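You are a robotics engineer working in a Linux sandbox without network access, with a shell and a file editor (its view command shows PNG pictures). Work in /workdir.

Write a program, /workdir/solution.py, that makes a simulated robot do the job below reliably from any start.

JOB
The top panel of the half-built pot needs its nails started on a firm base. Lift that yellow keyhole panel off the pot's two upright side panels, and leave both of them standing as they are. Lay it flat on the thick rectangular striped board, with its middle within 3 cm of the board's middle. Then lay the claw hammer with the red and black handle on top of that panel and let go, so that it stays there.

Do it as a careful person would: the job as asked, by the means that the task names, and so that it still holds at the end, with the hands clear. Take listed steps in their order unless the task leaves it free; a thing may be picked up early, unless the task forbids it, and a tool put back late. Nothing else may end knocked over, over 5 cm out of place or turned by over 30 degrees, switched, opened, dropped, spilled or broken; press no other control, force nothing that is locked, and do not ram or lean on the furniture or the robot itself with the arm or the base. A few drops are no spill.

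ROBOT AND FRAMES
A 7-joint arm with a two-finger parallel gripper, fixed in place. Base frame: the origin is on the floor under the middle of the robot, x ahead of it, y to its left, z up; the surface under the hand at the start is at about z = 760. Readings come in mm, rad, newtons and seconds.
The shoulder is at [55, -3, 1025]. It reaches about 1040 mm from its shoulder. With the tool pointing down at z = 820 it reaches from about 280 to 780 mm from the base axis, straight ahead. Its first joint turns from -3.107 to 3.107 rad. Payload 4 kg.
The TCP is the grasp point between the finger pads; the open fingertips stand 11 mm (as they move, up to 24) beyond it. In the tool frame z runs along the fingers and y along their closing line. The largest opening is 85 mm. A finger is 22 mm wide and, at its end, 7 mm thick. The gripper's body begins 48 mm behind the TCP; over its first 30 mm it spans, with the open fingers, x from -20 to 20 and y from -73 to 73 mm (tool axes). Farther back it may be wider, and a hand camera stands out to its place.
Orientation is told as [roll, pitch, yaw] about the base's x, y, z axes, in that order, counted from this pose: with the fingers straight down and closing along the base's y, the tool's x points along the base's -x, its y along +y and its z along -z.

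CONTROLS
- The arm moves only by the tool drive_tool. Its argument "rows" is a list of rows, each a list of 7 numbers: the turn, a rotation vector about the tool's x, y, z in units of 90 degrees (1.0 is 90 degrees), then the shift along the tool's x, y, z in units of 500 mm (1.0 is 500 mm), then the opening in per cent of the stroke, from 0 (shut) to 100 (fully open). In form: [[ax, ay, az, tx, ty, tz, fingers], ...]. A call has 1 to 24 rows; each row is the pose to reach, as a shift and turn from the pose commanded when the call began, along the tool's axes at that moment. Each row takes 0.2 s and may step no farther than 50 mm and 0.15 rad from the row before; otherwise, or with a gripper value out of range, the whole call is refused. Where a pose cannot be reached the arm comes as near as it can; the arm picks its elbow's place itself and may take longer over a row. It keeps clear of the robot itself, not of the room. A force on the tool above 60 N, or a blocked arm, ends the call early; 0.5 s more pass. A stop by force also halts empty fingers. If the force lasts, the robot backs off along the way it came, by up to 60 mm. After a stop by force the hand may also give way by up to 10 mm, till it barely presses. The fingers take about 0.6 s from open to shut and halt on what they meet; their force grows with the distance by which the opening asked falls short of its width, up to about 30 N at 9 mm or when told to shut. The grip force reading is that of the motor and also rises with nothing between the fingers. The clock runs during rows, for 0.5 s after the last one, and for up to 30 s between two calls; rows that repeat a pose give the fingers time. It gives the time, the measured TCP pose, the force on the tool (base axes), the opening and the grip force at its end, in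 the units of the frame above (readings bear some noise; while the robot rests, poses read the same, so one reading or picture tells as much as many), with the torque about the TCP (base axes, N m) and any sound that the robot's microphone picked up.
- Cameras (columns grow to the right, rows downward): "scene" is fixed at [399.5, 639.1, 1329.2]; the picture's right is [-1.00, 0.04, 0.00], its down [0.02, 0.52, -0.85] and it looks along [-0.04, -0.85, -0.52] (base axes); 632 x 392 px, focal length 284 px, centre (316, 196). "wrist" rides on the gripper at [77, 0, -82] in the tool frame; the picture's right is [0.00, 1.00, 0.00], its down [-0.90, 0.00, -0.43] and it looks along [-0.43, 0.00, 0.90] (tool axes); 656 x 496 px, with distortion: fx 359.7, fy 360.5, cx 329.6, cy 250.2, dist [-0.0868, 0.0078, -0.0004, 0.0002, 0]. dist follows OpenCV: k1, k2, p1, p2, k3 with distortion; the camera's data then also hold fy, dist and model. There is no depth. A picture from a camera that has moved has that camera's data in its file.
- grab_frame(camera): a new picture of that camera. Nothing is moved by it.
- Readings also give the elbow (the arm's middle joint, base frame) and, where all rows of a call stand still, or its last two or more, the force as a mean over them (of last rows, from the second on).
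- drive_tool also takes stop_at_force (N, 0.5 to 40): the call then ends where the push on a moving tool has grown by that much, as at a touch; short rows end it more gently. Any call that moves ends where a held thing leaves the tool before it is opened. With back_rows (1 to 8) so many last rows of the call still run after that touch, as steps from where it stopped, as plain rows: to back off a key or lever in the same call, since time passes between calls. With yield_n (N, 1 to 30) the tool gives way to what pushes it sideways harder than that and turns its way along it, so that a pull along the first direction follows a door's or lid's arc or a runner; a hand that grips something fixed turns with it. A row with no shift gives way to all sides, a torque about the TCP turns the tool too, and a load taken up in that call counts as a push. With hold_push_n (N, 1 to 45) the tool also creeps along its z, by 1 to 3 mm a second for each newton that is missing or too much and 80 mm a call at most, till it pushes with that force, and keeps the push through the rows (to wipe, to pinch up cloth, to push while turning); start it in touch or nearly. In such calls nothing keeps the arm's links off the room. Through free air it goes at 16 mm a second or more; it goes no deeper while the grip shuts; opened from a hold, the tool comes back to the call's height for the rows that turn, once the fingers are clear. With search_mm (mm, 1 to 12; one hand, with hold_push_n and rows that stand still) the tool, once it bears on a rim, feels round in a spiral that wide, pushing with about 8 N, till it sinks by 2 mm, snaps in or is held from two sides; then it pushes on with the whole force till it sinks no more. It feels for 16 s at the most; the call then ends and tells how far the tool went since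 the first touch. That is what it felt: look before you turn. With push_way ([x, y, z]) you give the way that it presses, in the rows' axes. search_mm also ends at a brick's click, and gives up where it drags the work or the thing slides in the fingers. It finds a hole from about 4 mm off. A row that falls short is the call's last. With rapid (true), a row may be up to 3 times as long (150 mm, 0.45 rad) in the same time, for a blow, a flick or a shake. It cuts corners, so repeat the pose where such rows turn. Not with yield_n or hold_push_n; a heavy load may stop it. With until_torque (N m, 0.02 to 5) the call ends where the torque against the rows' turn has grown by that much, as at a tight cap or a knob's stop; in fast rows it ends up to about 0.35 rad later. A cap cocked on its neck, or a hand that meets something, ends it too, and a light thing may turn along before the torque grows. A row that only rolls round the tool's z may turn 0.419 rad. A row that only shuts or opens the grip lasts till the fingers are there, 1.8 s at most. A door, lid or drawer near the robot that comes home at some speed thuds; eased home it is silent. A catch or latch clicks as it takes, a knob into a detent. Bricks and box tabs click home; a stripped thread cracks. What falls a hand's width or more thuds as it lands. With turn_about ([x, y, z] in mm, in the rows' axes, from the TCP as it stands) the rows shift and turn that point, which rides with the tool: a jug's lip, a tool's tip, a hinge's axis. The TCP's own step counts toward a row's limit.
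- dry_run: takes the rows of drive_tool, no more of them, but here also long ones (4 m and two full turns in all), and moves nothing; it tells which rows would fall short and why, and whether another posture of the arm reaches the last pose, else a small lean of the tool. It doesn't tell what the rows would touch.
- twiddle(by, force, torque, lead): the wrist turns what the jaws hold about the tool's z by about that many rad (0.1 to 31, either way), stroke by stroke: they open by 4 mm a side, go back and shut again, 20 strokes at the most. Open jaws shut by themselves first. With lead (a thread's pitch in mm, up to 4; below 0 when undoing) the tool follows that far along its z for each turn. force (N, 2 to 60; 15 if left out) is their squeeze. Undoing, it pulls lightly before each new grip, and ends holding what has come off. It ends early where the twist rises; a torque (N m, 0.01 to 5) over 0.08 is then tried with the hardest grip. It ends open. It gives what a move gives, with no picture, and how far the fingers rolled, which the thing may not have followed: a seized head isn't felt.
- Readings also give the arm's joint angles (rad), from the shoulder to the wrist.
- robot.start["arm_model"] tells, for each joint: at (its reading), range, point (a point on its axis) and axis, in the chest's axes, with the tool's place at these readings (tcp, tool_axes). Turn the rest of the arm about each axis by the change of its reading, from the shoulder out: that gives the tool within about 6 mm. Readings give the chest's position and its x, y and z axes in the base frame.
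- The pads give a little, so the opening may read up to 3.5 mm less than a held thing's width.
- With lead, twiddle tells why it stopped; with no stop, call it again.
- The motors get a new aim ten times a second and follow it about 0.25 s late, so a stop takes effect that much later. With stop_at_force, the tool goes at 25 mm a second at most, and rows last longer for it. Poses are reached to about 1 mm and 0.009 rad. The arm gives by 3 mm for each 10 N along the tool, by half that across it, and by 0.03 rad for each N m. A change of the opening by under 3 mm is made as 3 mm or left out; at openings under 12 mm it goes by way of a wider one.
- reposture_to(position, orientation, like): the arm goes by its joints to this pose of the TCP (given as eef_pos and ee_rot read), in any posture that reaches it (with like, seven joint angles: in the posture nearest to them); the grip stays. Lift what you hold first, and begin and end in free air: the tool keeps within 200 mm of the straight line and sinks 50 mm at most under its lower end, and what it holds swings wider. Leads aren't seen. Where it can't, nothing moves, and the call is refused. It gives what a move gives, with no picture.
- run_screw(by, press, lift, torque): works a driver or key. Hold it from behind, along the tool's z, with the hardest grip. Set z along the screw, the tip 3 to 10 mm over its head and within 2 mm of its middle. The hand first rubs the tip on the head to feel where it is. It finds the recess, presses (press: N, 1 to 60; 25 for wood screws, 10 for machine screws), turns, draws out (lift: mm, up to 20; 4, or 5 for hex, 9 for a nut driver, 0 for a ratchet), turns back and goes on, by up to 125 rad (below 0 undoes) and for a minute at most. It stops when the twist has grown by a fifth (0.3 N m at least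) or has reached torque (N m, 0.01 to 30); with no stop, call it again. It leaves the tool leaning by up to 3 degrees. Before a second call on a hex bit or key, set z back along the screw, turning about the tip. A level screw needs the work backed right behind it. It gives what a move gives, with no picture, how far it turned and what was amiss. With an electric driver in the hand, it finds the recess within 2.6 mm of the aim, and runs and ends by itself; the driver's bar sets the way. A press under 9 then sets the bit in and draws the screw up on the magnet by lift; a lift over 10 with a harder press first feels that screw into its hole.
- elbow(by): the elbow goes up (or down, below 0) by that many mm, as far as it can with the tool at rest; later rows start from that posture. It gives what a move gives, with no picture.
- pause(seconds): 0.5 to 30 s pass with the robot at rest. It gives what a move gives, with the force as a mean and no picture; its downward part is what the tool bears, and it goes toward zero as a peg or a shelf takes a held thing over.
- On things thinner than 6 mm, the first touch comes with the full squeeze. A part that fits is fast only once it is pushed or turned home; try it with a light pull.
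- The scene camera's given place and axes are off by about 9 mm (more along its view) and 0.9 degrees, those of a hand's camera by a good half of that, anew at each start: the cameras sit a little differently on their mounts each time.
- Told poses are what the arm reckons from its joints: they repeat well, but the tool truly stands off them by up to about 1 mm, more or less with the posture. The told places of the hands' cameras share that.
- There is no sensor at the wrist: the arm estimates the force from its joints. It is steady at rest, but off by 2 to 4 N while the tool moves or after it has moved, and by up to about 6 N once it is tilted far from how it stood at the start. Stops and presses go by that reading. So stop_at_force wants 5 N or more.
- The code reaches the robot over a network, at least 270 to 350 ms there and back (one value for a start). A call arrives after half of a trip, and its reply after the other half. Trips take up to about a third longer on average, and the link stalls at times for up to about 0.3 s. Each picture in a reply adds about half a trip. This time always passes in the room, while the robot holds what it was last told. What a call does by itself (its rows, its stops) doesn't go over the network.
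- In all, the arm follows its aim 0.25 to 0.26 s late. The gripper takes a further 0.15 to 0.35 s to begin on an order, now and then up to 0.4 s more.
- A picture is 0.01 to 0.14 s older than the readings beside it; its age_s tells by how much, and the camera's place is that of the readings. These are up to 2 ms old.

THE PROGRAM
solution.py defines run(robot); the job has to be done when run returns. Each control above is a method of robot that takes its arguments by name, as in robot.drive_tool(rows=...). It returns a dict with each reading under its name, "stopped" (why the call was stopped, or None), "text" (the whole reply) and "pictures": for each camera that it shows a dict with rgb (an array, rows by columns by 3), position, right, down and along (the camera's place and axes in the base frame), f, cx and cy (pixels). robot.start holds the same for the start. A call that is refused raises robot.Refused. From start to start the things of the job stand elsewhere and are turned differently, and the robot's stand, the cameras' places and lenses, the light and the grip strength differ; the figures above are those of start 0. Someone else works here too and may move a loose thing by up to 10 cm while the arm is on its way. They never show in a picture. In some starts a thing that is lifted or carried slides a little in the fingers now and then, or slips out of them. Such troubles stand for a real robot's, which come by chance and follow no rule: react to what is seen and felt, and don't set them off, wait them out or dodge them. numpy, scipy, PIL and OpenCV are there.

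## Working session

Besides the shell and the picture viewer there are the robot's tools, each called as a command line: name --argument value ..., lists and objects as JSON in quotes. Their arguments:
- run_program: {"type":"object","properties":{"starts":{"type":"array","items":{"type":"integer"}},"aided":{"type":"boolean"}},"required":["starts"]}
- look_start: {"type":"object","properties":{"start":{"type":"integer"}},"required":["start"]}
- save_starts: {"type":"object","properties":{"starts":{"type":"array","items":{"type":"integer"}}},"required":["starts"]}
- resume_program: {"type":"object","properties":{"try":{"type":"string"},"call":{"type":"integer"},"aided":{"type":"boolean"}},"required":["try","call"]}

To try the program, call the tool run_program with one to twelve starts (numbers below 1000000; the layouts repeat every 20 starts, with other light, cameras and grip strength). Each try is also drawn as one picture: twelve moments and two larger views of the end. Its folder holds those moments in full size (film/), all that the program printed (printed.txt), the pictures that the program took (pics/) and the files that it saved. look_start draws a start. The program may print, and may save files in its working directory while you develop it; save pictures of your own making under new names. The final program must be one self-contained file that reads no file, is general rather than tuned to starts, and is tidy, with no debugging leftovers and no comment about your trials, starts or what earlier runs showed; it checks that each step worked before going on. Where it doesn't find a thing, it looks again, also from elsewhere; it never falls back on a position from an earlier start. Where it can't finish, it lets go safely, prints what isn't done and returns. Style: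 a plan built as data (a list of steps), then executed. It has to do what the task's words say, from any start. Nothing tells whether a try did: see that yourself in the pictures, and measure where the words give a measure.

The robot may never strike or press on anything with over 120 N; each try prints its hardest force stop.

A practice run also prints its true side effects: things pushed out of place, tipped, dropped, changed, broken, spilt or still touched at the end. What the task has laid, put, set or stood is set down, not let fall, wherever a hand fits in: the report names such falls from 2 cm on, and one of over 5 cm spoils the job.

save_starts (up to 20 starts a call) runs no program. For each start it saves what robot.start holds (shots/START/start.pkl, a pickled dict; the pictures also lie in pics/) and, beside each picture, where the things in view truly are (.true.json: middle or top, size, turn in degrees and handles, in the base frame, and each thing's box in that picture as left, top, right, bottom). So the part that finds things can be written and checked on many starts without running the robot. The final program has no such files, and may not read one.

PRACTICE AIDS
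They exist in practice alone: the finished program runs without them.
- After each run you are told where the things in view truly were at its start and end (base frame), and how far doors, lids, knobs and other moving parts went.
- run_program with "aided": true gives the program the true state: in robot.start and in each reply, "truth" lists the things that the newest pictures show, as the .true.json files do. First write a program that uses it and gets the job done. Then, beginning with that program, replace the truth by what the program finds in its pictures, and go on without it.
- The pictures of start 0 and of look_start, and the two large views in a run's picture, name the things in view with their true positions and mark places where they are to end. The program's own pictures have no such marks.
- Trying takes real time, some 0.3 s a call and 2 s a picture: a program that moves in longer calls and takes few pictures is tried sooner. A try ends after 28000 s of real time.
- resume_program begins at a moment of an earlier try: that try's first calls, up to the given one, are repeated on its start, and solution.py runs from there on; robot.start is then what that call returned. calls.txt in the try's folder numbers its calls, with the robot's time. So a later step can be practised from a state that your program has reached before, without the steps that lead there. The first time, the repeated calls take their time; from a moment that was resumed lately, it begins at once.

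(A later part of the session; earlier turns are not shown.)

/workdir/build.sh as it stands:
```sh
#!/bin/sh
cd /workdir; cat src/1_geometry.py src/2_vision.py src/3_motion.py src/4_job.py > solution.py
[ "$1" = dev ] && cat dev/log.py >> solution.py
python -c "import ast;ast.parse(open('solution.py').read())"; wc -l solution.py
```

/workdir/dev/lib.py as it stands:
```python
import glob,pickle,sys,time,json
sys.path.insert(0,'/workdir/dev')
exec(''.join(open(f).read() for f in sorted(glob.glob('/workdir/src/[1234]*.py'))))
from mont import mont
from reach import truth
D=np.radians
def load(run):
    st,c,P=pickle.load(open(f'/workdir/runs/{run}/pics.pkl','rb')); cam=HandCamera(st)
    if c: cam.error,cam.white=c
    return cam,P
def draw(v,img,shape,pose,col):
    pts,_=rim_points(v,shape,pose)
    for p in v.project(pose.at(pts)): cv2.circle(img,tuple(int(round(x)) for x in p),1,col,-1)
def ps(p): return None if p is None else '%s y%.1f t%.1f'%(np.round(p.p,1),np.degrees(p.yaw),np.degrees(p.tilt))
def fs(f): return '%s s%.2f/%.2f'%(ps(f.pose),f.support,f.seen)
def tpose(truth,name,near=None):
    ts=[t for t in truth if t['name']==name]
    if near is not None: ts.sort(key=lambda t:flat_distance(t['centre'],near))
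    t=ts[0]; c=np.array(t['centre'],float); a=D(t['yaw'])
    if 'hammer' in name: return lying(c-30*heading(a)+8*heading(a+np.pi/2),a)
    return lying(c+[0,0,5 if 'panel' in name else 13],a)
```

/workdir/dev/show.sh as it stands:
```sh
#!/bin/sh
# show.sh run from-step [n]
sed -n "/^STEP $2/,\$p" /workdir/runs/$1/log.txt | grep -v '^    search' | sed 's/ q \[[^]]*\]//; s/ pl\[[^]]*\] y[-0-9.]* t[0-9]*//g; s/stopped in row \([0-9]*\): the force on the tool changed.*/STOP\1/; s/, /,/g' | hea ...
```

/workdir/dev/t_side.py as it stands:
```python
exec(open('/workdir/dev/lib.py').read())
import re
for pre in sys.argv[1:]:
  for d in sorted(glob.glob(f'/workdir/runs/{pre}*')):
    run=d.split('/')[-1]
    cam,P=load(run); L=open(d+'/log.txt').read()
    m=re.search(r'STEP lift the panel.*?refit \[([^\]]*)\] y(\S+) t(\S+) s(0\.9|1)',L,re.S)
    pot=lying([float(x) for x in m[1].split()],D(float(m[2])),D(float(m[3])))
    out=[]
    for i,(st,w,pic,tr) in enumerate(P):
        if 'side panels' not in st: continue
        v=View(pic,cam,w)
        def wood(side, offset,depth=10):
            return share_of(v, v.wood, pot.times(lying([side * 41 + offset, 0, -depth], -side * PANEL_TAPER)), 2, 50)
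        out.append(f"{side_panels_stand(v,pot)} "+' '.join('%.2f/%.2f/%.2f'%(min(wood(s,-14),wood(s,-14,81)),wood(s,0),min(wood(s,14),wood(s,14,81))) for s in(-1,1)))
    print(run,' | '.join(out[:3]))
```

run_program --starts '[1,2,3,4,9,10,11,14,15,16,18]' --aided true

```text
start 1: the program ran to its end; ended at 301 s after 117 calls; force stops 0; side effects: none; picture: runs/015_start1/film.png
truly, at the start (base frame, mm): drilled keyhole panel middle [812.0, -227.0, 836.0], turned 38.0 degrees; scrap board middle [510.0, -35.0, 772.0], turned 22.0 degrees; claw hammer middle [593.0, -288.0, 773.0], turned -123.0 degrees; plain panel middle [841.0, -196.0, 798.0], turned 123.0 degrees; plain panel middle [776.0, -247.0, 798.0], turned 133.0 degrees; wooden pot middle [572.0, 253.0, 841.0], turned -88.0 degrees; wooden pot middle [673.0, 268.0, 842.0], turned -89.0 degrees; wooden pot middle [664.0, 372.0, 841.0], turned -88.0 degrees; wooden pot middle [665.0, 475.0, 841.0], turned 2.0 degrees; wooden pot middle [810.0, 264.0, 841.0], turned -86.0 degrees; wooden pot middle [787.0, 381.0, 842.0], turned -85.0 degrees
truly, at the end (base frame, mm): drilled keyhole panel middle [503.0, -32.0, 790.0], turned -155.0 degrees; scrap board middle [510.0, -36.0, 772.0], turned 22.0 degrees; claw hammer middle [503.0, -46.0, 807.0], turned -66.0 degrees; plain panel middle [841.0, -196.0, 798.0], turned 123.0 degrees; plain panel middle [776.0, -247.0, 798.0], turned 133.0 degrees; clear tub middle [748.0, -378.0, 789.0], turned -121.0 degrees; nail middle [722.0, -341.0, 763.0], turned -3.0 degrees; nail middle [762.0, -349.0, 763.0], turned -32.0 degrees; nail middle [700.0, -365.0, 763.0], turned -15.0 degrees; nail middle [781.0, -371.0, 763.0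], turned -13.0 degrees; nail middle [788.0, -370.0, 763.0], turned -55.0 degrees; nail middle [697.0, -373.0, 763.0], turned -22.0 degrees; nail middle [691.0, -379.0, 763.0], turned -28.0 degrees; nail middle [750.0, -390.0, 763.0], turned -50.0 degrees; rubber mat middle [828.0, -44.0, 761.0], turned -90.0 degrees; nail middle [725.0, -397.0, 763.0], turned -34.0 degrees
truly, parts that move: drill trigger slides from 0 (shut) to 8 (open) mm: -0 at the start, -0 to -0 on the way, -0 at the end
fault 1 ('hedge', 1)
lay the hammer on the panel: it slipped out of the fingers
lift the hammer: the hammer is no longer where it was seen
Done: the panel lies on the board, the hammer on the panel, and the side panels stand.

start 2: the program ran to its end; ended at 224 s after 97 calls; force stops 0; side effects: none; picture: runs/015_start2/film.png
truly, at the start (base frame, mm): drilled keyhole panel middle [812.0, -177.0, 836.0], turned 38.0 degrees; scrap board middle [455.0, 35.0, 772.0], turned 114.0 degrees; claw hammer middle [593.0, -238.0, 773.0], turned -123.0 degrees; plain panel middle [841.0, -146.0, 798.0], turned 123.0 degrees; plain panel middle [776.0, -197.0, 798.0], turned 133.0 degrees; drill trigger middle [399.0, -479.0, 785.0], slid to -0.0 (shut 0.0, open 8.0); electric drill middle [410.0, -472.0, 784.0], turned -8.0 degrees; drill chuck middle [500.0, -544.0, 791.0], turned to -0.0 degrees (shut 0.0, open 360.0)
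truly, at the end (base frame, mm): drilled keyhole panel middle [451.0, 32.0, 790.0], turned 113.0 degrees; scrap board middle [455.0, 35.0, 772.0], turned 114.0 degrees; claw hammer middle [463.0, 31.0, 807.0], turned 23.0 degrees; plain panel middle [841.0, -146.0, 798.0], turned 123.0 degrees; plain panel middle [776.0, -197.0, 798.0], turned 133.0 degrees; clear tub middle [748.0, -328.0, 789.0], turned -121.0 degrees; nail middle [722.0, -291.0, 763.0], turned -3.0 degrees; nail middle [762.0, -299.0, 763.0], turned -32.0 degrees; nail middle [700.0, -315.0, 763.0], turned -15.0 degrees; nail middle [781.0, -321.0, 763.0], turned -13.0 degrees; nail middle [697.0, -323.0, 763.0], turned -22.0 degrees; nail middle [788.0, -320.0, 763.0], turned -55.0 degrees; nail middle [691.0, -329.0, 763.0], turned -28.0 degrees; nail middle [750.0, -340.0, 763.0], turned -50.0 degrees; nail middle [725.0, -347.0, 763.0], turned -34.0 degrees; rubber mat middle [828.0, 6.0, 761.0], turned -90.0 degrees
truly, parts that move: drill trigger slides from 0 (shut) to 8 (open) mm: -0 at the start, -0 to -0 on the way, -0 at the end; drill chuck turns from 0 (shut) to 360 (open) degrees: -0 at the start, -0 to -0 on the way, -0 at the end
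fault 2 ('pdrop', 0.8)
lay the panel on the board: it slipped out of the fingers
Done: the panel lies on the board, the hammer on the panel, and the side panels stand.

start 3: the program ran to its end; ended at 245 s after 103 calls; force stops 0; side effects: none; picture: runs/015_start3/film.png
truly, at the start (base frame, mm): drilled keyhole panel middle [862.0, -127.0, 836.0], turned 38.0 degrees; scrap board middle [579.0, 54.0, 772.0], turned 163.0 degrees; claw hammer middle [643.0, -188.0, 773.0], turned -123.0 degrees; plain panel middle [891.0, -96.0, 798.0], turned 123.0 degrees; plain panel middle [826.0, -147.0, 798.0], turned 133.0 degrees; tool drawer middle [455.0, 130.0, 636.0], slid to 0.0 (shut 0.0, open 300.0); wooden pot middle [622.0, 353.0, 841.0], turned -88.0 degrees
truly, at the end (base frame, mm): drilled keyhole panel middle [579.0, 54.0, 790.0], turned 163.0 degrees; scrap board middle [579.0, 54.0, 772.0], turned 163.0 degrees; claw hammer middle [566.0, 44.0, 807.0], turned -109.0 degrees; plain panel middle [891.0, -96.0, 798.0], turned 123.0 degrees; plain panel middle [826.0, -147.0, 798.0], turned 133.0 degrees; nail middle [772.0, -241.0, 763.0], turned -3.0 degrees; clear tub middle [798.0, -278.0, 789.0], turned -121.0 degrees; nail middle [812.0, -248.0, 763.0], turned -32.0 degrees; nail middle [750.0, -265.0, 763.0], turned -15.0 degrees; nail middle [747.0, -273.0, 763.0], turned -22.0 degrees; nail middle [742.0, -279.0, 763.0], turned -28.0 degrees; nail middle [831.0, -271.0, 763.0], turned -13.0 degrees; nail middle [838.0, -270.0, 763.0], turned -55.0 degrees; nail middle [800.0, -290.0, 763.0], turned -50.0 degrees; nail middle [775.0, -297.0, 763.0], turned -34.0 degrees; rubber mat middle [878.0, 57.0, 761.0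], turned -90.0 degrees
truly, parts that move: tool drawer slides from 0 (shut) to 300 (open) mm: 0 at the start, 0 to 0 on the way, 0 at the end; drill chuck turns from 0 (shut) to 360 (open) degrees: -0 at the start, -0 to -0 on the way, -0 at the end; drill trigger slides from 0 (shut) to 8 (open) mm: -0 at the start, -0 to -0 on the way, -0 at the end
fault 3 ('hedge', -1)
lay the hammer on the panel: it slipped out of the fingers
Done: the panel lies on the board, the hammer on the panel, and the side panels stand.

start 4: the program ran to its end; ended at 231 s after 96 calls; force stops 0; side effects: none; picture: runs/015_start4/film.png
truly, at the start (base frame, mm): drilled keyhole panel middle [862.0, 23.0, 836.0], turned 38.0 degrees; scrap board middle [569.0, 188.0, 772.0], turned -70.0 degrees; claw hammer middle [643.0, -38.0, 773.0], turned -123.0 degrees; plain panel middle [891.0, 54.0, 798.0], turned 123.0 degrees; plain panel middle [826.0, 3.0, 798.0], turned 133.0 degrees; wooden pot middle [622.0, 503.0, 841.0], turned -88.0 degrees
truly, at the end (base frame, mm): drilled keyhole panel middle [569.0, 190.0, 790.0], turned 111.0 degrees; scrap board middle [569.0, 188.0, 772.0], turned -70.0 degrees; claw hammer middle [583.0, 188.0, 807.0], turned 21.0 degrees; plain panel middle [891.0, 54.0, 798.0], turned 123.0 degrees; plain panel middle [826.0, 3.0, 798.0], turned 133.0 degrees; clear tub middle [798.0, -128.0, 789.0], turned -121.0 degrees; nail middle [772.0, -91.0, 763.0], turned -3.0 degrees; nail middle [812.0, -99.0, 763.0], turned -32.0 degrees; nail middle [750.0, -115.0, 763.0], turned -15.0 degrees; nail middle [747.0, -123.0, 763.0], turned -22.0 degrees; nail middle [741.0, -129.0, 763.0], turned -28.0 degrees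; nail middle [831.0, -121.0, 763.0], turned -13.0 degrees; nail middle [838.0, -120.0, 763.0], turned -55.0 degrees; nail middle [800.0, -140.0, 763.0], turned -50.0 degrees; nail middle [775.0, -147.0, 763.0], turned -34.0 degrees; nail middle [818.0, -161.0, 763.0], turned -20.0 degrees
truly, parts that move: drill trigger slides from 0 (shut) to 8 (open) mm: -0 at the start, -0 to -0 on the way, -0 at the end; drill chuck turns from 0 (shut) to 360 (open) degrees: -0 at the start, -0 to -0 on the way, -0 at the end
fault 4 ('hdrop', 0.9)
lay the hammer on the panel: it slipped out of the fingers
Done: the panel lies on the board, the hammer on the panel, and the side panels stand.

start 9: the program ran to its end; ended at 250 s after 106 calls; force stops 0; side effects: none; picture: runs/015_start9/film.png
truly, at the start (base frame, mm): drilled keyhole panel middle [862.0, -127.0, 836.0], turned 38.0 degrees; scrap board middle [485.0, 16.0, 772.0], turned 80.0 degrees; claw hammer middle [643.0, -188.0, 773.0], turned -123.0 degrees; plain panel middle [891.0, -96.0, 798.0], turned 123.0 degrees; plain panel middle [826.0, -147.0, 798.0], turned 133.0 degrees
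truly, at the end (base frame, mm): drilled keyhole panel middle [482.0, 16.0, 790.0], turned 94.0 degrees; scrap board middle [485.0, 16.0, 772.0], turned 80.0 degrees; claw hammer middle [492.0, 9.0, 807.0], turned 4.0 degrees; plain panel middle [891.0, -96.0, 798.0], turned 123.0 degrees; plain panel middle [826.0, -147.0, 798.0], turned 133.0 degrees; clear tub middle [798.0, -278.0, 789.0], turned -121.0 degrees; nail middle [772.0, -241.0, 763.0], turned -3.0 degrees; nail middle [812.0, -249.0, 763.0], turned -32.0 degrees; nail middle [750.0, -265.0, 763.0], turned -15.0 degrees; nail middle [747.0, -273.0, 763.0], turned -22.0 degrees; nail middle [741.0, -279.0, 763.0], turned -28.0 degrees; nail middle [831.0, -271.0, 763.0], turned -13.0 degrees; nail middle [838.0, -270.0, 763.0], turned -55.0 degrees; nail middle [800.0, -290.0, 763.0], turned -50.0 degrees; nail middle [775.0, -297.0, 763.0], turned -34.0 degrees; nail middle [818.0, -311.0, 763.0], turned -20.0 degrees
truly, parts that move: tool drawer slides from 0 (shut) to 300 (open) mm: 0 at the start, 0 to 0 on the way, 0 at the end; drill chuck turns from 0 (shut) to 360 (open) degrees: -0 at the start, -0 to -0 on the way, -0 at the end; drill trigger slides from 0 (shut) to 8 (open) mm: -0 at the start, -0 to -0 on the way, -0 at the end
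fault 9 ('hdrop', 0.8)
lay the hammer on the panel: it slipped out of the fingers
Done: the panel lies on the board, the hammer on the panel, and the side panels stand.

start 10: the program ran to its end; ended at 236 s after 95 calls; force stops 0; side effects: none; picture: runs/015_start10/film.png
truly, at the start (base frame, mm): drilled keyhole panel middle [862.0, -327.0, 836.0], turned 38.0 degrees; scrap board middle [532.0, -119.0, 772.0], turned 116.0 degrees; claw hammer middle [643.0, -388.0, 773.0], turned -123.0 degrees; plain panel middle [891.0, -296.0, 798.0], turned 123.0 degrees; plain panel middle [826.0, -347.0, 798.0], turned 133.0 degrees; wooden pot middle [622.0, 153.0, 841.0], turned -88.0 degrees; wooden pot middle [723.0, 168.0, 842.0], turned -89.0 degrees
truly, at the end (base frame, mm): drilled keyhole panel middle [532.0, -118.0, 790.0], turned 117.0 degrees; scrap board middle [532.0, -119.0, 772.0], turned 116.0 degrees; claw hammer middle [546.0, -120.0, 807.0], turned 25.0 degrees; plain panel middle [891.0, -296.0, 798.0], turned 123.0 degrees; plain panel middle [826.0, -347.0, 798.0], turned 133.0 degrees; nail middle [772.0, -441.0, 763.0], turned -3.0 degrees; clear tub middle [798.0, -478.0, 789.0], turned -121.0 degrees; nail middle [812.0, -448.0, 763.0], turned -32.0 degrees; nail middle [750.0, -465.0, 763.0], turned -15.0 degrees; nail middle [747.0, -473.0, 763.0], turned -22.0 degrees; rubber mat middle [878.0, -143.0, 761.0], turned -90.0 degrees; nail middle [742.0, -479.0, 763.0], turned -28.0 degrees; nail middle [831.0, -471.0, 763.0], turned -13.0 degrees; nail middle [838.0, -470.0, 763.0], turned -55.0 degrees; nail middle [800.0, -490.0, 763.0], turned -50.0 degrees; nail middle [775.0, -497.0, 763.0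], turned -34.0 degrees
truly, parts that move: drill trigger slides from 0 (shut) to 8 (open) mm: -0 at the start, -0 to -0 on the way, -0 at the end
fault 10 ('pdrop', 0.65)
lay the panel on the board: it slipped out of the fingers
Done: the panel lies on the board, the hammer on the panel, and the side panels stand.

start 11: the program ran to its end; ended at 234 s after 97 calls; force stops 0; side effects: none; picture: runs/015_start11/film.png
truly, at the start (base frame, mm): drilled keyhole panel middle [812.0, -227.0, 836.0], turned 38.0 degrees; scrap board middle [546.0, 84.0, 772.0], turned -79.0 degrees; claw hammer middle [593.0, -288.0, 773.0], turned -123.0 degrees; plain panel middle [841.0, -196.0, 798.0], turned 123.0 degrees; plain panel middle [776.0, -247.0, 798.0], turned 133.0 degrees; drill trigger middle [399.0, -529.0, 785.0], slid to -0.0 (shut 0.0, open 8.0); electric drill middle [410.0, -522.0, 784.0], turned -8.0 degrees; drill chuck middle [500.0, -594.0, 791.0], turned to -0.0 degrees (shut 0.0, open 360.0)
truly, at the end (base frame, mm): drilled keyhole panel middle [543.0, 83.0, 790.0], turned -79.0 degrees; scrap board middle [546.0, 84.0, 772.0], turned -79.0 degrees; claw hammer middle [554.0, 78.0, 807.0], turned 10.0 degrees; plain panel middle [841.0, -196.0, 798.0], turned 123.0 degrees; plain panel middle [776.0, -247.0, 798.0], turned 133.0 degrees; clear tub middle [748.0, -378.0, 789.0], turned -121.0 degrees; nail middle [722.0, -341.0, 763.0], turned -3.0 degrees; nail middle [762.0, -348.0, 763.0], turned -32.0 degrees; nail middle [700.0, -365.0, 763.0], turned -15.0 degrees; nail middle [781.0, -371.0, 763.0], turned -13.0 degrees; nail middle [788.0, -370.0, 763.0], turned -55.0 degrees; nail middle [697.0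, -373.0, 763.0], turned -22.0 degrees; nail middle [692.0, -379.0, 763.0], turned -28.0 degrees; nail middle [750.0, -390.0, 763.0], turned -50.0 degrees; rubber mat middle [828.0, -43.0, 761.0], turned -90.0 degrees; nail middle [725.0, -397.0, 763.0], turned -34.0 degrees
truly, parts that move: drill trigger slides from 0 (shut) to 8 (open) mm: -0 at the start, -0 to -0 on the way, -0 at the end; drill chuck turns from 0 (shut) to 360 (open) degrees: -0 at the start, -0 to -0 on the way, -0 at the end
fault 11 ('pdrop', 0.85)
lay the panel on the board: it slipped out of the fingers
Done: the panel lies on the board, the hammer on the panel, and the side panels stand.

start 14: the program ran to its end; ended at 251 s after 105 calls; force stops 0; side effects: side panel was pushed out of place; side panel was to be left alone; picture: runs/015_start14/film.png
truly, at the start (base frame, mm): drilled keyhole panel middle [812.0, -327.0, 836.0], turned 38.0 degrees; scrap board middle [468.0, -35.0, 772.0], turned -91.0 degrees; claw hammer middle [593.0, -388.0, 773.0], turned -123.0 degrees; plain panel middle [841.0, -296.0, 798.0], turned 123.0 degrees; plain panel middle [776.0, -347.0, 798.0], turned 133.0 degrees; wooden pot middle [572.0, 153.0, 841.0], turned -88.0 degrees; drilled keyhole panel middle [821.0, -39.0, 799.0], turned -118.0 degrees; rubber mat middle [828.0, -144.0, 761.0], turned -90.0 degrees; wooden pot middle [673.0, 168.0, 842.0], turned -89.0 degrees; clear tub middle [748.0, -478.0, 789.0], turned -121.0 degrees; drilled keyhole panel middle [843.0, -12.0, 793.0], turned -109.0 degrees
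truly, at the end (base frame, mm): drilled keyhole panel middle [469.0, -35.0, 790.0], turned 104.0 degrees; scrap board middle [468.0, -35.0, 772.0], turned -91.0 degrees; claw hammer middle [483.0, -41.0, 807.0], turned 13.0 degrees; plain panel middle [875.0, -274.0, 768.0], turned -152.0 degrees; plain panel middle [776.0, -347.0, 798.0], turned 133.0 degrees; rubber mat middle [828.0, -144.0, 761.0], turned -90.0 degrees; drilled keyhole panel middle [821.0, -39.0, 799.0], turned -118.0 degrees; nail middle [722.0, -441.0, 763.0], turned -3.0 degrees; drilled keyhole panel middle [843.0, -12.0, 793.0], turned -109.0 degrees; clear tub middle [748.0, -478.0, 789.0], turned -121.0 degrees; drilled keyhole panel middle [864.0, -11.0, 783.0], turned -111.0 degrees; nail middle [788.0, -470.0, 763.0], turned -55.0 degrees; nail middle [781.0, -471.0, 763.0], turned -13.0 degrees; nail middle [700.0, -465.0, 763.0], turned -15.0 degrees; nail middle [697.0, -473.0, 763.0], turned -22.0 degrees; nail middle [691.0, -479.0, 763.0], turned -28.0 degrees
truly, parts that move: drill trigger slides from 0 (shut) to 8 (open) mm: -0 at the start, -0 to -0 on the way, -0 at the end; drill chuck turns from 0 (shut) to 360 (open) degrees: -0 at the start, -0 to -0 on the way, -0 at the end
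fault 14 ('knock', (1, 1))
see that the side panels stand: the side panels do not both stand where they stood
see that the side panels stand: the side panels do not both stand where they stood
see that the side panels stand: the side panels do not both stand where they stood
see that the side panels stand: the side panels do not both stand where they stood
Not done: see that the side panels stand

start 15: the program ran to its end; ended at 218 s after 87 calls; force stops 0; side effects: none; picture: runs/015_start15/film.png
truly, at the start (base frame, mm): drilled keyhole panel middle [812.0, -177.0, 836.0], turned 38.0 degrees; scrap board middle [540.0, 22.0, 772.0], turned 27.0 degrees; claw hammer middle [593.0, -238.0, 773.0], turned -123.0 degrees; plain panel middle [841.0, -146.0, 798.0], turned 123.0 degrees; plain panel middle [776.0, -197.0, 798.0], turned 133.0 degrees; drill trigger middle [399.0, -479.0, 785.0], slid to -0.0 (shut 0.0, open 8.0); electric drill middle [410.0, -472.0, 784.0], turned -8.0 degrees; drill chuck middle [500.0, -544.0, 791.0], turned to -0.0 degrees (shut 0.0, open 360.0)
truly, at the end (base frame, mm): drilled keyhole panel middle [540.0, 22.0, 790.0], turned -153.0 degrees; scrap board middle [540.0, 22.0, 772.0], turned 27.0 degrees; claw hammer middle [540.0, 8.0, 807.0], turned -63.0 degrees; plain panel middle [841.0, -146.0, 798.0], turned 123.0 degrees; plain panel middle [776.0, -197.0, 798.0], turned 133.0 degrees; clear tub middle [748.0, -328.0, 789.0], turned -121.0 degrees; nail middle [722.0, -291.0, 763.0], turned -3.0 degrees; nail middle [762.0, -298.0, 763.0], turned -32.0 degrees; nail middle [700.0, -315.0, 763.0], turned -15.0 degrees; nail middle [697.0, -323.0, 763.0], turned -22.0 degrees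; nail middle [781.0, -321.0, 763.0], turned -13.0 degrees; nail middle [788.0, -320.0, 763.0], turned -55.0 degrees; nail middle [692.0, -329.0, 763.0], turned -28.0 degrees; nail middle [750.0, -340.0, 763.0], turned -50.0 degrees; nail middle [725.0, -347.0, 763.0], turned -34.0 degrees; rubber mat middle [828.0, 7.0, 761.0], turned -90.0 degrees
truly, parts that move: drill trigger slides from 0 (shut) to 8 (open) mm: -0 at the start, -0 to -0 on the way, -0 at the end; drill chuck turns from 0 (shut) to 360 (open) degrees: -0 at the start, -0 to -0 on the way, -0 at the end; pliers handle turns from 0 (shut) to 30 (open) degrees: 0 at the start, 0 to 0 on the way, 0 at the end
fault 15 (None, 0)
Done: the panel lies on the board, the hammer on the panel, and the side panels stand.

start 16: the program ran to its end; ended at 292 s after 117 calls; force stops 0; side effects: none; picture: runs/015_start16/film.png
truly, at the start (base frame, mm): drilled keyhole panel middle [862.0, -77.0, 836.0], turned 38.0 degrees; scrap board middle [599.0, 107.0, 772.0], turned -162.0 degrees; claw hammer middle [643.0, -138.0, 773.0], turned -123.0 degrees; plain panel middle [891.0, -46.0, 798.0], turned 123.0 degrees; plain panel middle [826.0, -97.0, 798.0], turned 133.0 degrees; wooden pot middle [622.0, 403.0, 841.0], turned -88.0 degrees; wooden pot middle [723.0, 418.0, 842.0], turned -89.0 degrees; wooden pot middle [714.0, 522.0, 841.0], turned -88.0 degrees
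truly, at the end (base frame, mm): drilled keyhole panel middle [597.0, 107.0, 790.0], turned -162.0 degrees; scrap board middle [598.0, 106.0, 772.0], turned -162.0 degrees; claw hammer middle [594.0, 92.0, 807.0], turned -72.0 degrees; plain panel middle [891.0, -46.0, 798.0], turned 123.0 degrees; plain panel middle [826.0, -97.0, 798.0], turned 133.0 degrees; clear tub middle [798.0, -228.0, 789.0], turned -121.0 degrees; nail middle [772.0, -191.0, 763.0], turned -3.0 degrees; nail middle [812.0, -198.0, 763.0], turned -32.0 degrees; nail middle [750.0, -215.0, 763.0], turned -15.0 degrees; nail middle [747.0, -223.0, 763.0], turned -22.0 degrees; nail middle [742.0, -229.0, 763.0], turned -28.0 degrees; nail middle [831.0, -221.0, 763.0], turned -13.0 degrees; nail middle [838.0, -220.0, 763.0], turned -55.0 degrees; nail middle [800.0, -240.0, 763.0], turned -50.0 degrees; nail middle [775.0, -247.0, 763.0], turned -34.0 degrees; nail middle [818.0, -261.0, 763.0], turned -20.0 degrees
truly, parts that move: drill trigger slides from 0 (shut) to 8 (open) mm: -0 at the start, -0 to -0 on the way, -0 at the end; drill chuck turns from 0 (shut) to 360 (open) degrees: -0 at the start, -0 to -0 on the way, -0 at the end
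fault 16 ('hedge', 1)
lay the hammer on the panel: it slipped out of the fingers
Done: the panel lies on the board, the hammer on the panel, and the side panels stand.

start 18: the program ran to its end; ended at 290 s after 113 calls; force stops 0; side effects: claw hammer was let fall 2 cm into its place; picture: runs/015_start18/film.png
truly, at the start (base frame, mm): drilled keyhole panel middle [862.0, -177.0, 836.0], turned 38.0 degrees; scrap board middle [560.0, 51.0, 772.0], turned 11.0 degrees; claw hammer middle [643.0, -238.0, 773.0], turned -123.0 degrees; plain panel middle [891.0, -146.0, 798.0], turned 123.0 degrees; plain panel middle [826.0, -197.0, 798.0], turned 133.0 degrees; wooden pot middle [622.0, 303.0, 841.0], turned -88.0 degrees; wooden pot middle [723.0, 318.0, 842.0], turned -89.0 degrees; wooden pot middle [714.0, 422.0, 841.0], turned -88.0 degrees; wooden pot middle [860.0, 314.0, 841.0], turned -86.0 degrees
truly, at the end (base frame, mm): drilled keyhole panel middle [548.0, 52.0, 790.0], turned -175.0 degrees; scrap board middle [560.0, 48.0, 772.0], turned 10.0 degrees; claw hammer middle [541.0, 37.0, 807.0], turned -86.0 degrees; plain panel middle [891.0, -146.0, 798.0], turned 123.0 degrees; plain panel middle [826.0, -197.0, 798.0], turned 133.0 degrees; clear tub middle [798.0, -328.0, 789.0], turned -121.0 degrees; nail middle [772.0, -291.0, 763.0], turned -3.0 degrees; nail middle [812.0, -299.0, 763.0], turned -32.0 degrees; nail middle [750.0, -315.0, 763.0], turned -15.0 degrees; nail middle [747.0, -323.0, 763.0], turned -22.0 degrees; nail middle [741.0, -329.0, 763.0], turned -28.0 degrees; nail middle [831.0, -321.0, 763.0], turned -13.0 degrees; nail middle [838.0, -320.0, 763.0], turned -55.0 degrees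; nail middle [800.0, -340.0, 763.0], turned -50.0 degrees; nail middle [775.0, -347.0, 763.0], turned -34.0 degrees; rubber mat middle [878.0, 6.0, 761.0], turned -90.0 degrees
truly, parts that move: drill trigger slides from 0 (shut) to 8 (open) mm: -0 at the start, -0 to -0 on the way, -0 at the end
fault 18 ('hedge', 1)
lay the hammer on the panel: it slipped out of the fingers
Done: the panel lies on the board, the hammer on the panel, and the side panels stand.
```

```bash
cd /workdir && python dev/sum.py 015 | cut -c1-330; python dev/t_side.py 015; dev/show.sh 015_start18 "find the hammer" 200 | awk '/FAULT/{f=1} f' | cut -c1-150 | sed -n 10,52p
```

```text
015_start1 22 pics; lay the hammer on the panel Setback('it slipped out of the fingers'); lift the hammer Setback('the hammer is no longer where it was seen'); hang 19
015_start2 20 pics; lay the panel on the board Setback('it slipped out of the fingers'); find the panel: refit s0.26/1.00; hang 5
015_start3 18 pics; lay the hammer on the panel Setback('it slipped out of the fingers'); find the hammer #68: cl moved (643, -188, 773)->(462, -114, 773); hang 1
015_start4 17 pics; lay the hammer on the panel Setback('it slipped out of the fingers'); hang 1
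015_start9 18 pics; lay the hammer on the panel Setback('it slipped out of the fingers'); hang 11
015_start10 20 pics; lay the panel on the board Setback('it slipped out of the fingers'); find the panel: refit s0.31/1.00; hang 3
015_start11 20 pics; lay the panel on the board Setback('it slipped out of the fingers'); find the panel: refit s0.22/1.00; hang 9
015_start14 27 pics; hang 2; see that the side panels stand Setback('the side panels do not both stand where they stood'); see that the side panels stand Setback('the side panels do not both stand where they stood'); see that the side panels stand Setback('the side panels do not both stand where they stood'); see that the side p
015_start15 22 pics; calib 0.84 [; hang 6
015_start16 24 pics; lay the hammer on the panel Setback('it slipped out of the fingers'); hang 21
015_start18 23 pics; lay the hammer on the panel Setback('it slipped out of the fingers'); hang 15; lay the hammer on the panel: refit s0.39/0.94
015_start1 True 0.00/1.00/0.00 0.00/1.00/0.00
015_start10 True 0.00/1.00/0.00 0.00/1.00/0.00
015_start11 True 0.00/1.00/0.00 0.00/0.95/0.00
015_start14 False 0.00/1.00/0.00 0.00/1.00/0.97 | False 0.00/1.00/0.00 0.00/1.00/0.73 | False 0.00/1.00/0.00 0.00/0.49/0.99
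015_start15 True 0.00/1.00/0.00 0.00/1.00/0.00
015_start16 True 0.00/1.00/0.00 0.00/1.00/0.00
015_start18 True 0.00/0.99/0.00 0.00/1.00/0.00
015_start2 True 0.00/1.00/0.00 0.00/1.00/0.00
015_start3 True 0.00/1.00/0.00 0.00/1.00/0.00
015_start4 True 0.00/1.00/0.00 0.00/1.00/0.00
015_start9 True 0.00/1.00/0.00 0.00/1.00/0.00
STEP find the hammer
  #78 drive n3 t196  [620.7,138.0,979.7] [0.   0.   0.97] F [0.0,-0.8,0.3] M [0.05,-0.02,0.07] w 84.8  
  #79 drive n24 t202  [561.4,114.7,1007.0] [-0.01  0.28  3.1 ] F [0.4,-1.3,-0.6] M [0.19,0.12,0.06] w 84.8  
  #80 drive n15 t206  [536.5,104.6,1018.1] [-0.    0.3  -2.93] F [-0.2,-1.1,0.3] M [0.02,-0.1,-0.08] w 84.8  
  #81 pic17 dr[559,51,790] y-170.0 t0 sc[560,48,772] y10.0 t0 cl[624,93,793] y-110.0 t16 dr[895,183,781] y-77.0 t10 dr[893,206,768] y-74.0 t0
    spot_hammer [639. 119. 798.] y-106.7 t0.0
STEP lift the hammer
  #82 drive n24 t212  [624.6,128.2,986.4] [-0.    0.    1.32] F [-0.6,-0.9,1.7] M [0.07,-0.08,-0.01] w 84.8  
  #83 drive n10 t215  [642.5,133.2,979.7] [-0.   -0.    1.29] F [-0.1,-0.9,0.0] M [0.08,-0.02,-0.06] w 84.8  
  #84 drive n24 t220 10.0 [643.4,132.9,861.8] [-0.   -0.    1.28] F [-1.1,0.3,1.1] M [-0.04,-0.1,0.05] w 84.8  
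  #85 drive n3 t222 10.0 [643.1,132.8,847.1] [-0.   -0.    1.28] F [-1.1,-0.3,1.0] M [-0.21,-0.17,-0.02] w 84.8  
  #86 drive n3 t224  [643.0,132.9,847.2] [-0.   -0.    1.28] F [-1.0,-0.3,1.2] M [-0.23,-0.15,-0.03] w 42.4  
  #87 drive n24 t229 6.0 [643.8,132.3,815.8] [-0.   -0.    1.28] F [0.0,-0.8,1.2] M [0.09,0.01,-0.06] w 42.4  
  #88 drive n23 t233 6.0 [643.9,132.2,800.9] [ 0.   -0.    1.28] F [-0.7,-1.5,1.3] M [0.12,-0.01,0.01] w 42.4 STOP17
  #89 drive n2 t235  [643.5,132.2,805.2] [-0.   -0.    1.28] F [0.2,-0.2,0.0] M [0.0,-0.05,0.02] w 42.4  
  #90 drive n3 t236  [643.5,132.2,805.2] [-0.   -0.    1.28] F [0.3,-0.1,-0.1] M [-0.02,-0.04,0.02] w 32.5  
  #91 drive n15 t240 6.0 [642.6,132.3,786.5] [-0.   -0.    1.28] F [0.3,0.8,0.5] M [-0.21,-0.01,0.02] w 32.5  
  #92 drive n8 t243 8.0 [645.7,141.1,786.9] [-0.   -0.    1.28] F [0.3,-1.7,1.2] M [0.1,0.11,-0.02] w 32.5  
  #93 drive n3 t245  [645.8,141.4,787.6] [-0.   -0.    1.28] F [1.5,-0.6,0.5] M [0.16,0.0,-0.05] w 22.4  
  #94 drive n7 t247  [645.6,141.4,806.7] [0.   0.   1.27] F [-0.2,0.0,-5.3] M [-0.14,-0.14,0.09] w 22.4  
  #95 drive n7 t250  [645.4,141.0,905.8] [0.   0.   1.27] F [0.5,-0.4,-4.3] M [-0.03,0.0,-0.05] w 22.4  
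STEP lay the hammer on the panel
  #96 drive n14 t253  [459.4,62.0,915.2] [ 0.   -0.    1.76] F [0.0,-0.3,-3.6] M [-0.04,-0.07,-0.02] w 22.4  
  #97 pic18 dr[548,52,790] y-175.0 t0 sc[560,48,772] y10.0 t0 cl[459,18,919] y-80.0 t15
    refit [563.7  51.8 800.7] y-175.0 t5.4 s0.39/0.94
    spot_panel [549.1  50.  795.2] y-174.8 t0.5
  #98 drive n7 t258  [545.6,86.2,905.1] [-0.   -0.01  1.66] F [-0.5,-0.5,-3.5] M [-0.02,-0.15,-0.02] w 22.4  
  #99 drive n15 t262 10.0 [546.1,84.6,831.1] [-0.    0.    1.66] F [-0.1,-0.3,-3.4] M [0.02,-0.18,0.03] w 22.4  
  #100 drive n24 t264 5.0 [546.4,85.5,825.7] [-0.01 -0.    1.66] F [-0.6,-0.6,-4.1] M [0.07,-0.18,0.13] w 22.4 STOP7
  #101 drive n3 t266  [545.5,84.8,826.6] [-0.01 -0.    1.66] F [0.6,-0.5,0.0] M [0.07,0.1,-0.06] w 33.3  
  #102 drive n8 t269  [545.9,84.7,861.6] [-0.01 -0.    1.66] F [-0.6,-0.7,-0.3] M [0.05,-0.17,0.01] w 33.3  
STEP check the pile
  #103 drive n9 t271  [546.5,85.6,979.7] [-0.01 -0.    1.66] F [0.9,0.1,-0.2] M [-0.02,0.14,-0.13] w 33.3  
  #104 drive n3 t274  [546.6,85.6,979.8] [-0.01 -0.    1.66] F [0.7,0.1,-0.5] M [-0.02,0.14,-0.13] w 85.3  
  #105 drive n24 t279  [478.3,54.6,1043.3] [ 0.    0.29 -3.02] F [0.2,-0.2,0.4] M [-0.03,-0.05,-0.23] w 85.3  
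  #106 drive n3 t281  [476.7,54.3,1044.0] [ 0.    0.29 -3.02] F [0.3,-0.4,0.4] M [0.1,0.09,-0.03] w 85.3  
  #107 pic19 dr[548,52,790] y-175.0 t0 sc[560,48,772] y10.0 t0 cl[541,37,807] y-86.0 t1
    spot_hammer [548.6  66.5 808. ] y-86.6 t0.0
  #108 drive n2 t282  [476.5,44.4,1028.2] [-0.    0.3  -3.04] F [-0.8,-0.7,2.1] M [0.06,0.04,0.0] w 85.3  
  #109 pic20 dr[548,52,790] y-175.0 t0 sc[560,48,772] y10.0 t0 cl[541,37,807] y-86.0 t1
    refit [550.9  53.7 795.8] y-175.1 t1.6 s1.00/0.50
    spot_panel [550.9  53.7 795.8] y-175.1 t1.6
  #110 drive n2 t284  [490.0,45.4,1017.0] [-0.    0.3  -3.04] F [-0.1,-1.5,0.1] M [0.22,0.01,-0.1] w 85.3  
```

```bash
cd /workdir && ./build.sh && python - <<'E'
import ast,re,collections
s=open('solution.py').read(); t=ast.parse(s)
names=collections.Counter(re.findall(r'[A-Za-z_]\w*',s))
defs=set()
for n in ast.walk(t):
    if isinstance(n,(ast.FunctionDef,ast.ClassDef)):
        defs.add(n.name)
        if isinstance(n,ast.FunctionDef):
            body={x.id for x in ast.walk(n) if isinstance(x,ast.Name) and isinstance(x.ctx,ast.Load)}
            for a in n.args.args:
                if a.arg not in body and a.arg!='self': print('unused arg',n.name,a.arg)
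            for x in ast.walk(n):
                if isinstance(x,ast.Name) and isinstance(x.ctx,ast.Store) and x.id not in body and x.id!='_': print('unused local',n.name,x.id)
    if isinstance(n,ast.Name) and isinstance(n.ctx,ast.Store): defs.add(n.id)
    if isinstance(n,ast.Attribute) and isinstance(n.ctx,ast.Store): defs.add(n.attr)
print('once:',[d for d in defs if names[d]<2])
for i,l in enumerate(s.split('\n'),1):
    if len(l)>105: print(i,len(l),l)
E
grep -n "open(\|truth\|pickle\|print(" solution.py; sed -n '/^class Job/,$p' solution.py
```

```text
1094 solution.py
unused arg spot_hammer near
once: ['run', 'in_hole']
523 109     plain = np.mean(np.r_[redness((26, 29, 87, 91)), redness((88, 100), 11), redness((88, 100), -11)] < 0.13)
563 107     return all(wood(side, 0) > 0.8 and min(wood(side, offset), wood(side, offset, POT_TOP - TABLE_Z)) < 0.3
569 106     found = [hit for z in (TABLE_Z, BOARD_TOP, LAID_TOP) if (hit := find_hammer(view, z + HAMMER_RADIUS))]
679 107         if goal.p[2] >= height or flat_distance(self.pose.p, goal.p) > 62 or gap(self.pose, goal)[1] > 0.3:
790 118         self.unseen.sort(key=lambda spot: 2 * flat_distance(spot, self.focus) + flat_distance(spot, self.hand.pose.p))
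832 114         return [self.hand.vantage(target, height, swing) for height, swing in ((330, 0), (430, 0.7), (290, -0.7))]
1086:            print(f"{step.name}: {trouble}")
1091:                print("Not done: " + ", ".join(names[index:]))
1094:    print("Done: the panel lies on the board, the hammer on the panel, and the side panels stand.")
class Job:
    def __init__(self, robot):
        self.hand = Hand(robot)
        self.hammer = Thing("hammer", spot_hammer, HAMMER_PARTS)
        self.panel = Thing("panel", spot_pot, (PANEL_BODY,))
        self.board = Thing("board", spot_board)
        self.pictures = [robot.start["pictures"]["wrist"]]
        bearing = azimuth(self.hand.pose.p - SHOULDER)
        self.unseen = [SHOULDER * [1, 1, 0] + radius * heading(bearing + swing) + TABLE_Z * UP
                       for swing in (0, 0.6, -0.6, 1.2, -1.2) for radius in (520, 790)]
        self.focus = self.unseen[0]
        self.open_ground = None
        self.load = self.held = self.refuge = None
        self.pot = self.hammer_home = None

    # Looking.

    def overview(self):
        """Take a picture of the nearest part of the bench that has none yet."""
        self.unseen.sort(key=lambda spot: 2 * flat_distance(spot, self.focus) + flat_distance(spot, self.hand.pose.p))
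        self.hand.approach(self.hand.vantage(self.unseen.pop(0), 500.0))
        self.pictures.append(self.hand.picture())

    def look(self, thing):
        """A view for finding a thing, with what may lie on it, or is held, masked out."""
        view = self.hand.look()
        if self.load:
            self.load.pose = view.tool.times(self.held)
        if self.load is self.panel:
            fit = refit_held_panel(view, self.panel.pose)
            if fit.support > 0.88:
                self.panel.pose, self.held = fit.pose, view.tool.inverse().times(fit.pose)
        pile = [self.hammer, self.panel, self.board]
        for other in pile[:pile.index(thing)]:
            for part in other.parts if other.pose else ():
                view.hide(other.pose.at(part))
        return view

    def guesses(self, thing):
        """Where a thing may be: its last place, then wherever an overview shows it."""
        if thing.pose:
            yield thing.pose
        index = 1
        while not self.load and (index < len(self.pictures) or self.unseen):
            if index == len(self.pictures):
                self.overview()
            pose = thing.spot(View(self.pictures[index], self.hand.camera, STROKE))
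            if pose:
                yield pose
            index += 1

    def side_views(self, target, axes, heights):
        """Poses that show a place beside the load, low ones and those over open ground first."""
        sides = [side for side in (-0.5, 0.5) if side * self.held.p[1] < 7]
        return [pose for height in heights
                for pose in sorted((self.hand.viewpoint(target, height, axes, side) for side in sides),
                                   key=lambda pose: flat_distance(pose.p, self.open_ground))]

    def viewpoints(self, target):
        if self.load:
            return self.side_views(target, self.hand.pose.R, (310, 400, 470))
        return [self.hand.vantage(target, height, swing) for height, swing in ((330, 0), (430, 0.7), (290, -0.7))]

    def find(self, thing, again=None):
        if not self.load:
            self.hand.make_ready()
        for guess in self.guesses(thing):
            for viewpoint in self.viewpoints(guess.p):
                self.hand.approach(viewpoint)
                pose = thing.spot(self.look(thing), guess)
                if pose:
                    thing.pose, self.focus = pose, pose.p
                    return
        raise Setback(f"the {thing.name} is not in sight", again)

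    def board_is_there(self):
        """Look from here, else from higher up; tells if the board lies where it was last seen."""
        board, before = self.board, self.board.pose
        fit = refit(self.look(board), BOARD, before, LEVEL)
        if fit.support > 0.75 and fit.pinned and gap(fit.pose, before)[0] < 10:
            board.pose = fit.pose
        else:
            self.find(board)
        return flat_distance(board.pose.p, before.p) < 10

    # Handling.

    def awkwardness(self, tool):
        """Least where the arm reaches well and leans over the bench that it has crossed."""
        away = abs(wrap(tool.yaw + np.pi - azimuth(self.open_ground - tool.p)))
        return strain(tool) + strain(tool.moved(45 * UP)) + 4 * away + 30 * max(0, away - 1.7)

    def tool_for(self, place):
        """The tool's pose that puts the load at a place."""
        return place.times(self.held.inverse())

    def grasp(self, thing, narrowest, widest):
        self.hand.grip(0)
        if not narrowest < self.hand.opening < widest:
            raise Setback(f"the fingers shut to {self.hand.opening:.0f} mm, not on the {thing.name}")
        self.load, self.held, self.refuge = thing, self.hand.pose.inverse().times(thing.pose), thing.pose

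    def release(self):
        if self.load:
            self.load.pose = self.hand.pose.times(self.held)
        self.load = None
        self.hand.grip(min(self.hand.opening + 11, STROKE))
        self.hand.glide(self.hand.pose.moved(35 * UP), 8.0)

    def put_down(self, place):
        """Lower the load until it rests; one that hangs askew touches early and is pressed level."""
        tool = self.tool_for(place)
        self.hand.travel(tool.moved(8 * UP), CARRY_Z)
        for force, slack in ((5.0, 4), (9.0, 6), (18.0, 15)):
            self.hand.feel(tool.moved(-40 * UP), force)
            if self.hand.pose.p[2] < tool.p[2] + slack:
                self.release()
                return
        raise Setback(f"the {self.load.name} is held up above its place")

    def let_go(self):
        """Set down whatever is still held, and take the hand clear."""
        hand, load = self.hand, self.load
        if load and hand.holding:
            with suppress(Setback):
                self.put_down(self.refuge)
        if self.load and hand.holding:
            with suppress(Setback):
                hand.feel(hand.pose.moved((TABLE_Z - hand.pose.p[2]) * UP), 9.0, step=3.0)
        if hand.asked == 0:
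            self.release()
            if load:
                load.pose = lying([*load.pose.p[:2], BOARD_TOP], load.pose.yaw)
        hand.rise(CLEAR_Z)

    def check_panel_place(self, again=None):
        panel = self.panel.pose
        if (flat_distance(panel.p, self.board.pose.p) > OFF_MIDDLE or panel.tilt > 0.12
                or abs(panel.p[2] - LAID_TOP) > 14):
            raise Setback("the panel is not flat on the board's middle", again)

    # The steps.

    def measure_camera(self):
        hand = self.hand
        hand.swing_to(hand.vantage(self.focus, 500.0))
        hand.grip(STROKE)
        while self.unseen:
            self.overview()
            if len(self.pictures) >= 3:
                hand.camera.balance(self.pictures)
                if hand.camera.calibrate(self.pictures, hand.opening) > 0.7:
                    return
        raise Setback("the fingers are not clear in the pictures")

    def find_panel(self):
        self.find(self.panel)
        if self.open_ground is None:
            self.open_ground = (self.panel.pose.p + SHOULDER) / 2

    def find_board(self):
        self.find(self.board)

    def find_hammer(self):
        self.find(self.hammer)
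        self.hammer_home = self.hammer_home or self.hammer.pose

    def lift_panel(self):
        hand, panel = self.hand, self.panel
        on_pot = panel.pose.p[2] > POT_TOP - 20
        depth = 11.5 if on_pot else 8.5
        grip = min(panel_grips(depth),
                   key=lambda grip: self.awkwardness(panel.pose.times(grip)) + 10 * lean_of(grip))

        def above(height):
            return panel.pose.times(grip.moved(height * UP))

        hand.grip(PANEL_OPENING)
        for clearance in (70, 20, 20, 20):
            hand.approach(above(depth + clearance))
            fit = refit(self.look(panel), PANEL, panel.pose)
            if fit.support < 0.65:
                raise Setback("the panel is no longer where it was seen")
            moved, panel.pose = gap(fit.pose, panel.pose)[0], fit.pose
            if clearance == 20 and moved < 4:
                break
        hand.approach(above(depth + 5))
        if hand.feel(above(0), 5.0) > 3 and hand.feel(above(0), 9.0) > 3:
            raise Setback("a finger missed the keyhole")
        panel.spot = spot_panel
        self.pot = self.pot or panel.pose
        self.grasp(panel, PANEL_PINCH - 5, PANEL_PINCH + 8)
        hand.glide(hand.pose.moved(20 * UP), 5.0)
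        hand.rise(CARRY_Z)

    def lay_panel(self):
        board = self.board

        def place():
            def at(twist):
                return lying([*board.pose.p[:2], LAID_TOP], board.pose.yaw + twist)

            return at(min(np.radians(np.arange(0, 360, 15)), key=lambda twist: (
                self.awkwardness(self.tool_for(at(twist))) + 14 * abs(np.sin(twist)))))

        for _ in range(4):
            tool = self.tool_for(place())
            self.hand.travel(tool.moved(12 * UP - 8 * heading(tool.yaw)), CARRY_Z)
            if self.board_is_there():
                self.refuge = place()
                self.put_down(self.refuge)
                return
        raise Setback("the board is not under the panel")

    def check_panel(self):
        self.find(self.panel)
        self.find(self.board)
        self.check_panel_place("lift the panel")

    def lift_hammer(self):
        """The hammer balances right behind its head, so the pads are slid up to that."""
        hand, hammer = self.hand, self.hammer

        def grip():
            return min(hammer_grips(hammer.pose), key=lambda tool: (
                strain(tool) + 20 * lean_of(tool) + 3 * abs(wrap(tool.yaw - hammer.pose.yaw))))

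        flat_on_bench = hammer.pose.p[2] < BOARD_TOP
        if flat_on_bench:
            hand.grip(60)
            hand.approach(grip().moved(45 * UP + 48 * hammer.pose.R[:, 0]))
            pose = spot_hammer(self.look(hammer))
            if not pose or flat_distance(pose.p, hammer.pose.p) > 20:
                raise Setback("the hammer is no longer where it was seen")
            hammer.pose = pose
        tool = grip()
        lowest = tool.moved((TABLE_Z + HAMMER_RADIUS - hammer.pose.p[2]) * UP)
        hand.approach(tool.moved(35 * UP))
        for play in (19, 9):
            hand.grip(HAMMER_NECK + play)
            if hand.feel(lowest, 6.0) > 1.5:
                hand.glide(hand.pose.moved(4.5 * UP), 5.0)
        hammer.pose = hammer.pose.moved((hand.pose.p[2] - tool.p[2]) * UP)
        hand.feel(hand.pose.moved((HAMMER_BALANCE - HAMMER_ENTRY) * hammer.pose.R[:, 0]), 8.0)
        self.grasp(hammer, HAMMER_NECK - 6, HAMMER_NECK + 12)
        self.refuge = self.hammer_home
        hand.glide(hand.pose.moved(20 * UP), 5.0)
        hand.rise(CARRY_Z)

    def lay_hammer(self):
        panel = self.panel

        def place():
            """Along the panel, whichever way round the arm reaches with the smaller turn."""
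            def effort(pose):
                tool = self.tool_for(pose)
                return strain(tool) + 4 * abs(swivel(tool) - swivel(self.hand.pose))

            return min((lying([*panel.pose.at([0, 12 * way, 0])[:2], LAID_TOP + HAMMER_RADIUS],
                              panel.pose.yaw - way * np.pi / 2) for way in (1, -1)), key=effort)

        self.check_panel_place("check the panel")
        self.hand.travel(self.side_views(panel.pose.p, self.tool_for(place()).R, (200,))[0], CARRY_Z)
        pose = spot_panel(self.look(panel), panel.pose)
        if pose:
            panel.pose = pose
        else:
            self.find(panel, "check the panel")
        self.put_down(place())

    def check_pile(self):
        for thing in (self.hammer, self.panel, self.board):
            self.find(thing)
        neck = self.panel.pose.inverse().at(self.hammer.pose.p)
        if abs(neck[0]) > 22 or abs(neck[1]) > 40 or self.hammer.pose.p[2] < BOARD_TOP:
            raise Setback("the hammer is not on the panel")
        self.check_panel_place()

    def check_side_panels(self):
        for viewpoint in self.viewpoints(self.pot.p):
            self.hand.approach(viewpoint)
            if side_panels_stand(self.hand.look(), self.pot):
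                return
        raise Setback("the side panels do not both stand where they stood")


Step = namedtuple("Step", "name action again")

PLAN = [
    Step("measure the camera", Job.measure_camera, "measure the camera"),
    Step("find the panel", Job.find_panel, "find the panel"),
    Step("find the board", Job.find_board, "find the board"),
    Step("lift the panel", Job.lift_panel, "find the panel"),
    Step("lay the panel on the board", Job.lay_panel, "find the panel"),
    Step("check the panel", Job.check_panel, "check the panel"),
    Step("find the hammer", Job.find_hammer, "find the hammer"),
    Step("lift the hammer", Job.lift_hammer, "find the hammer"),
    Step("lay the hammer on the panel", Job.lay_hammer, "find the hammer"),
    Step("check the pile", Job.check_pile, "find the hammer"),
    Step("see that the side panels stand", Job.check_side_panels, "see that the side panels stand"),
]
SETBACKS_PER_STEP = 4


def run(robot):
    job = Job(robot)
    names = [step.name for step in PLAN]
    setbacks = []
    index = 0
    while index < len(PLAN):
        step = PLAN[index]
        try:
            step.action(job)
            index += 1
        except (Setback, robot.Refused) as trouble:
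            print(f"{step.name}: {trouble}")
            with suppress(Setback, robot.Refused):
                job.let_go()
            setbacks.append(step.name)
            if setbacks.count(step.name) >= SETBACKS_PER_STEP:
                print("Not done: " + ", ".join(names[index:]))
                return
            index = names.index(getattr(trouble, "again", None) or step.again)
    print("Done: the panel lies on the board, the hammer on the panel, and the side panels stand.")
```

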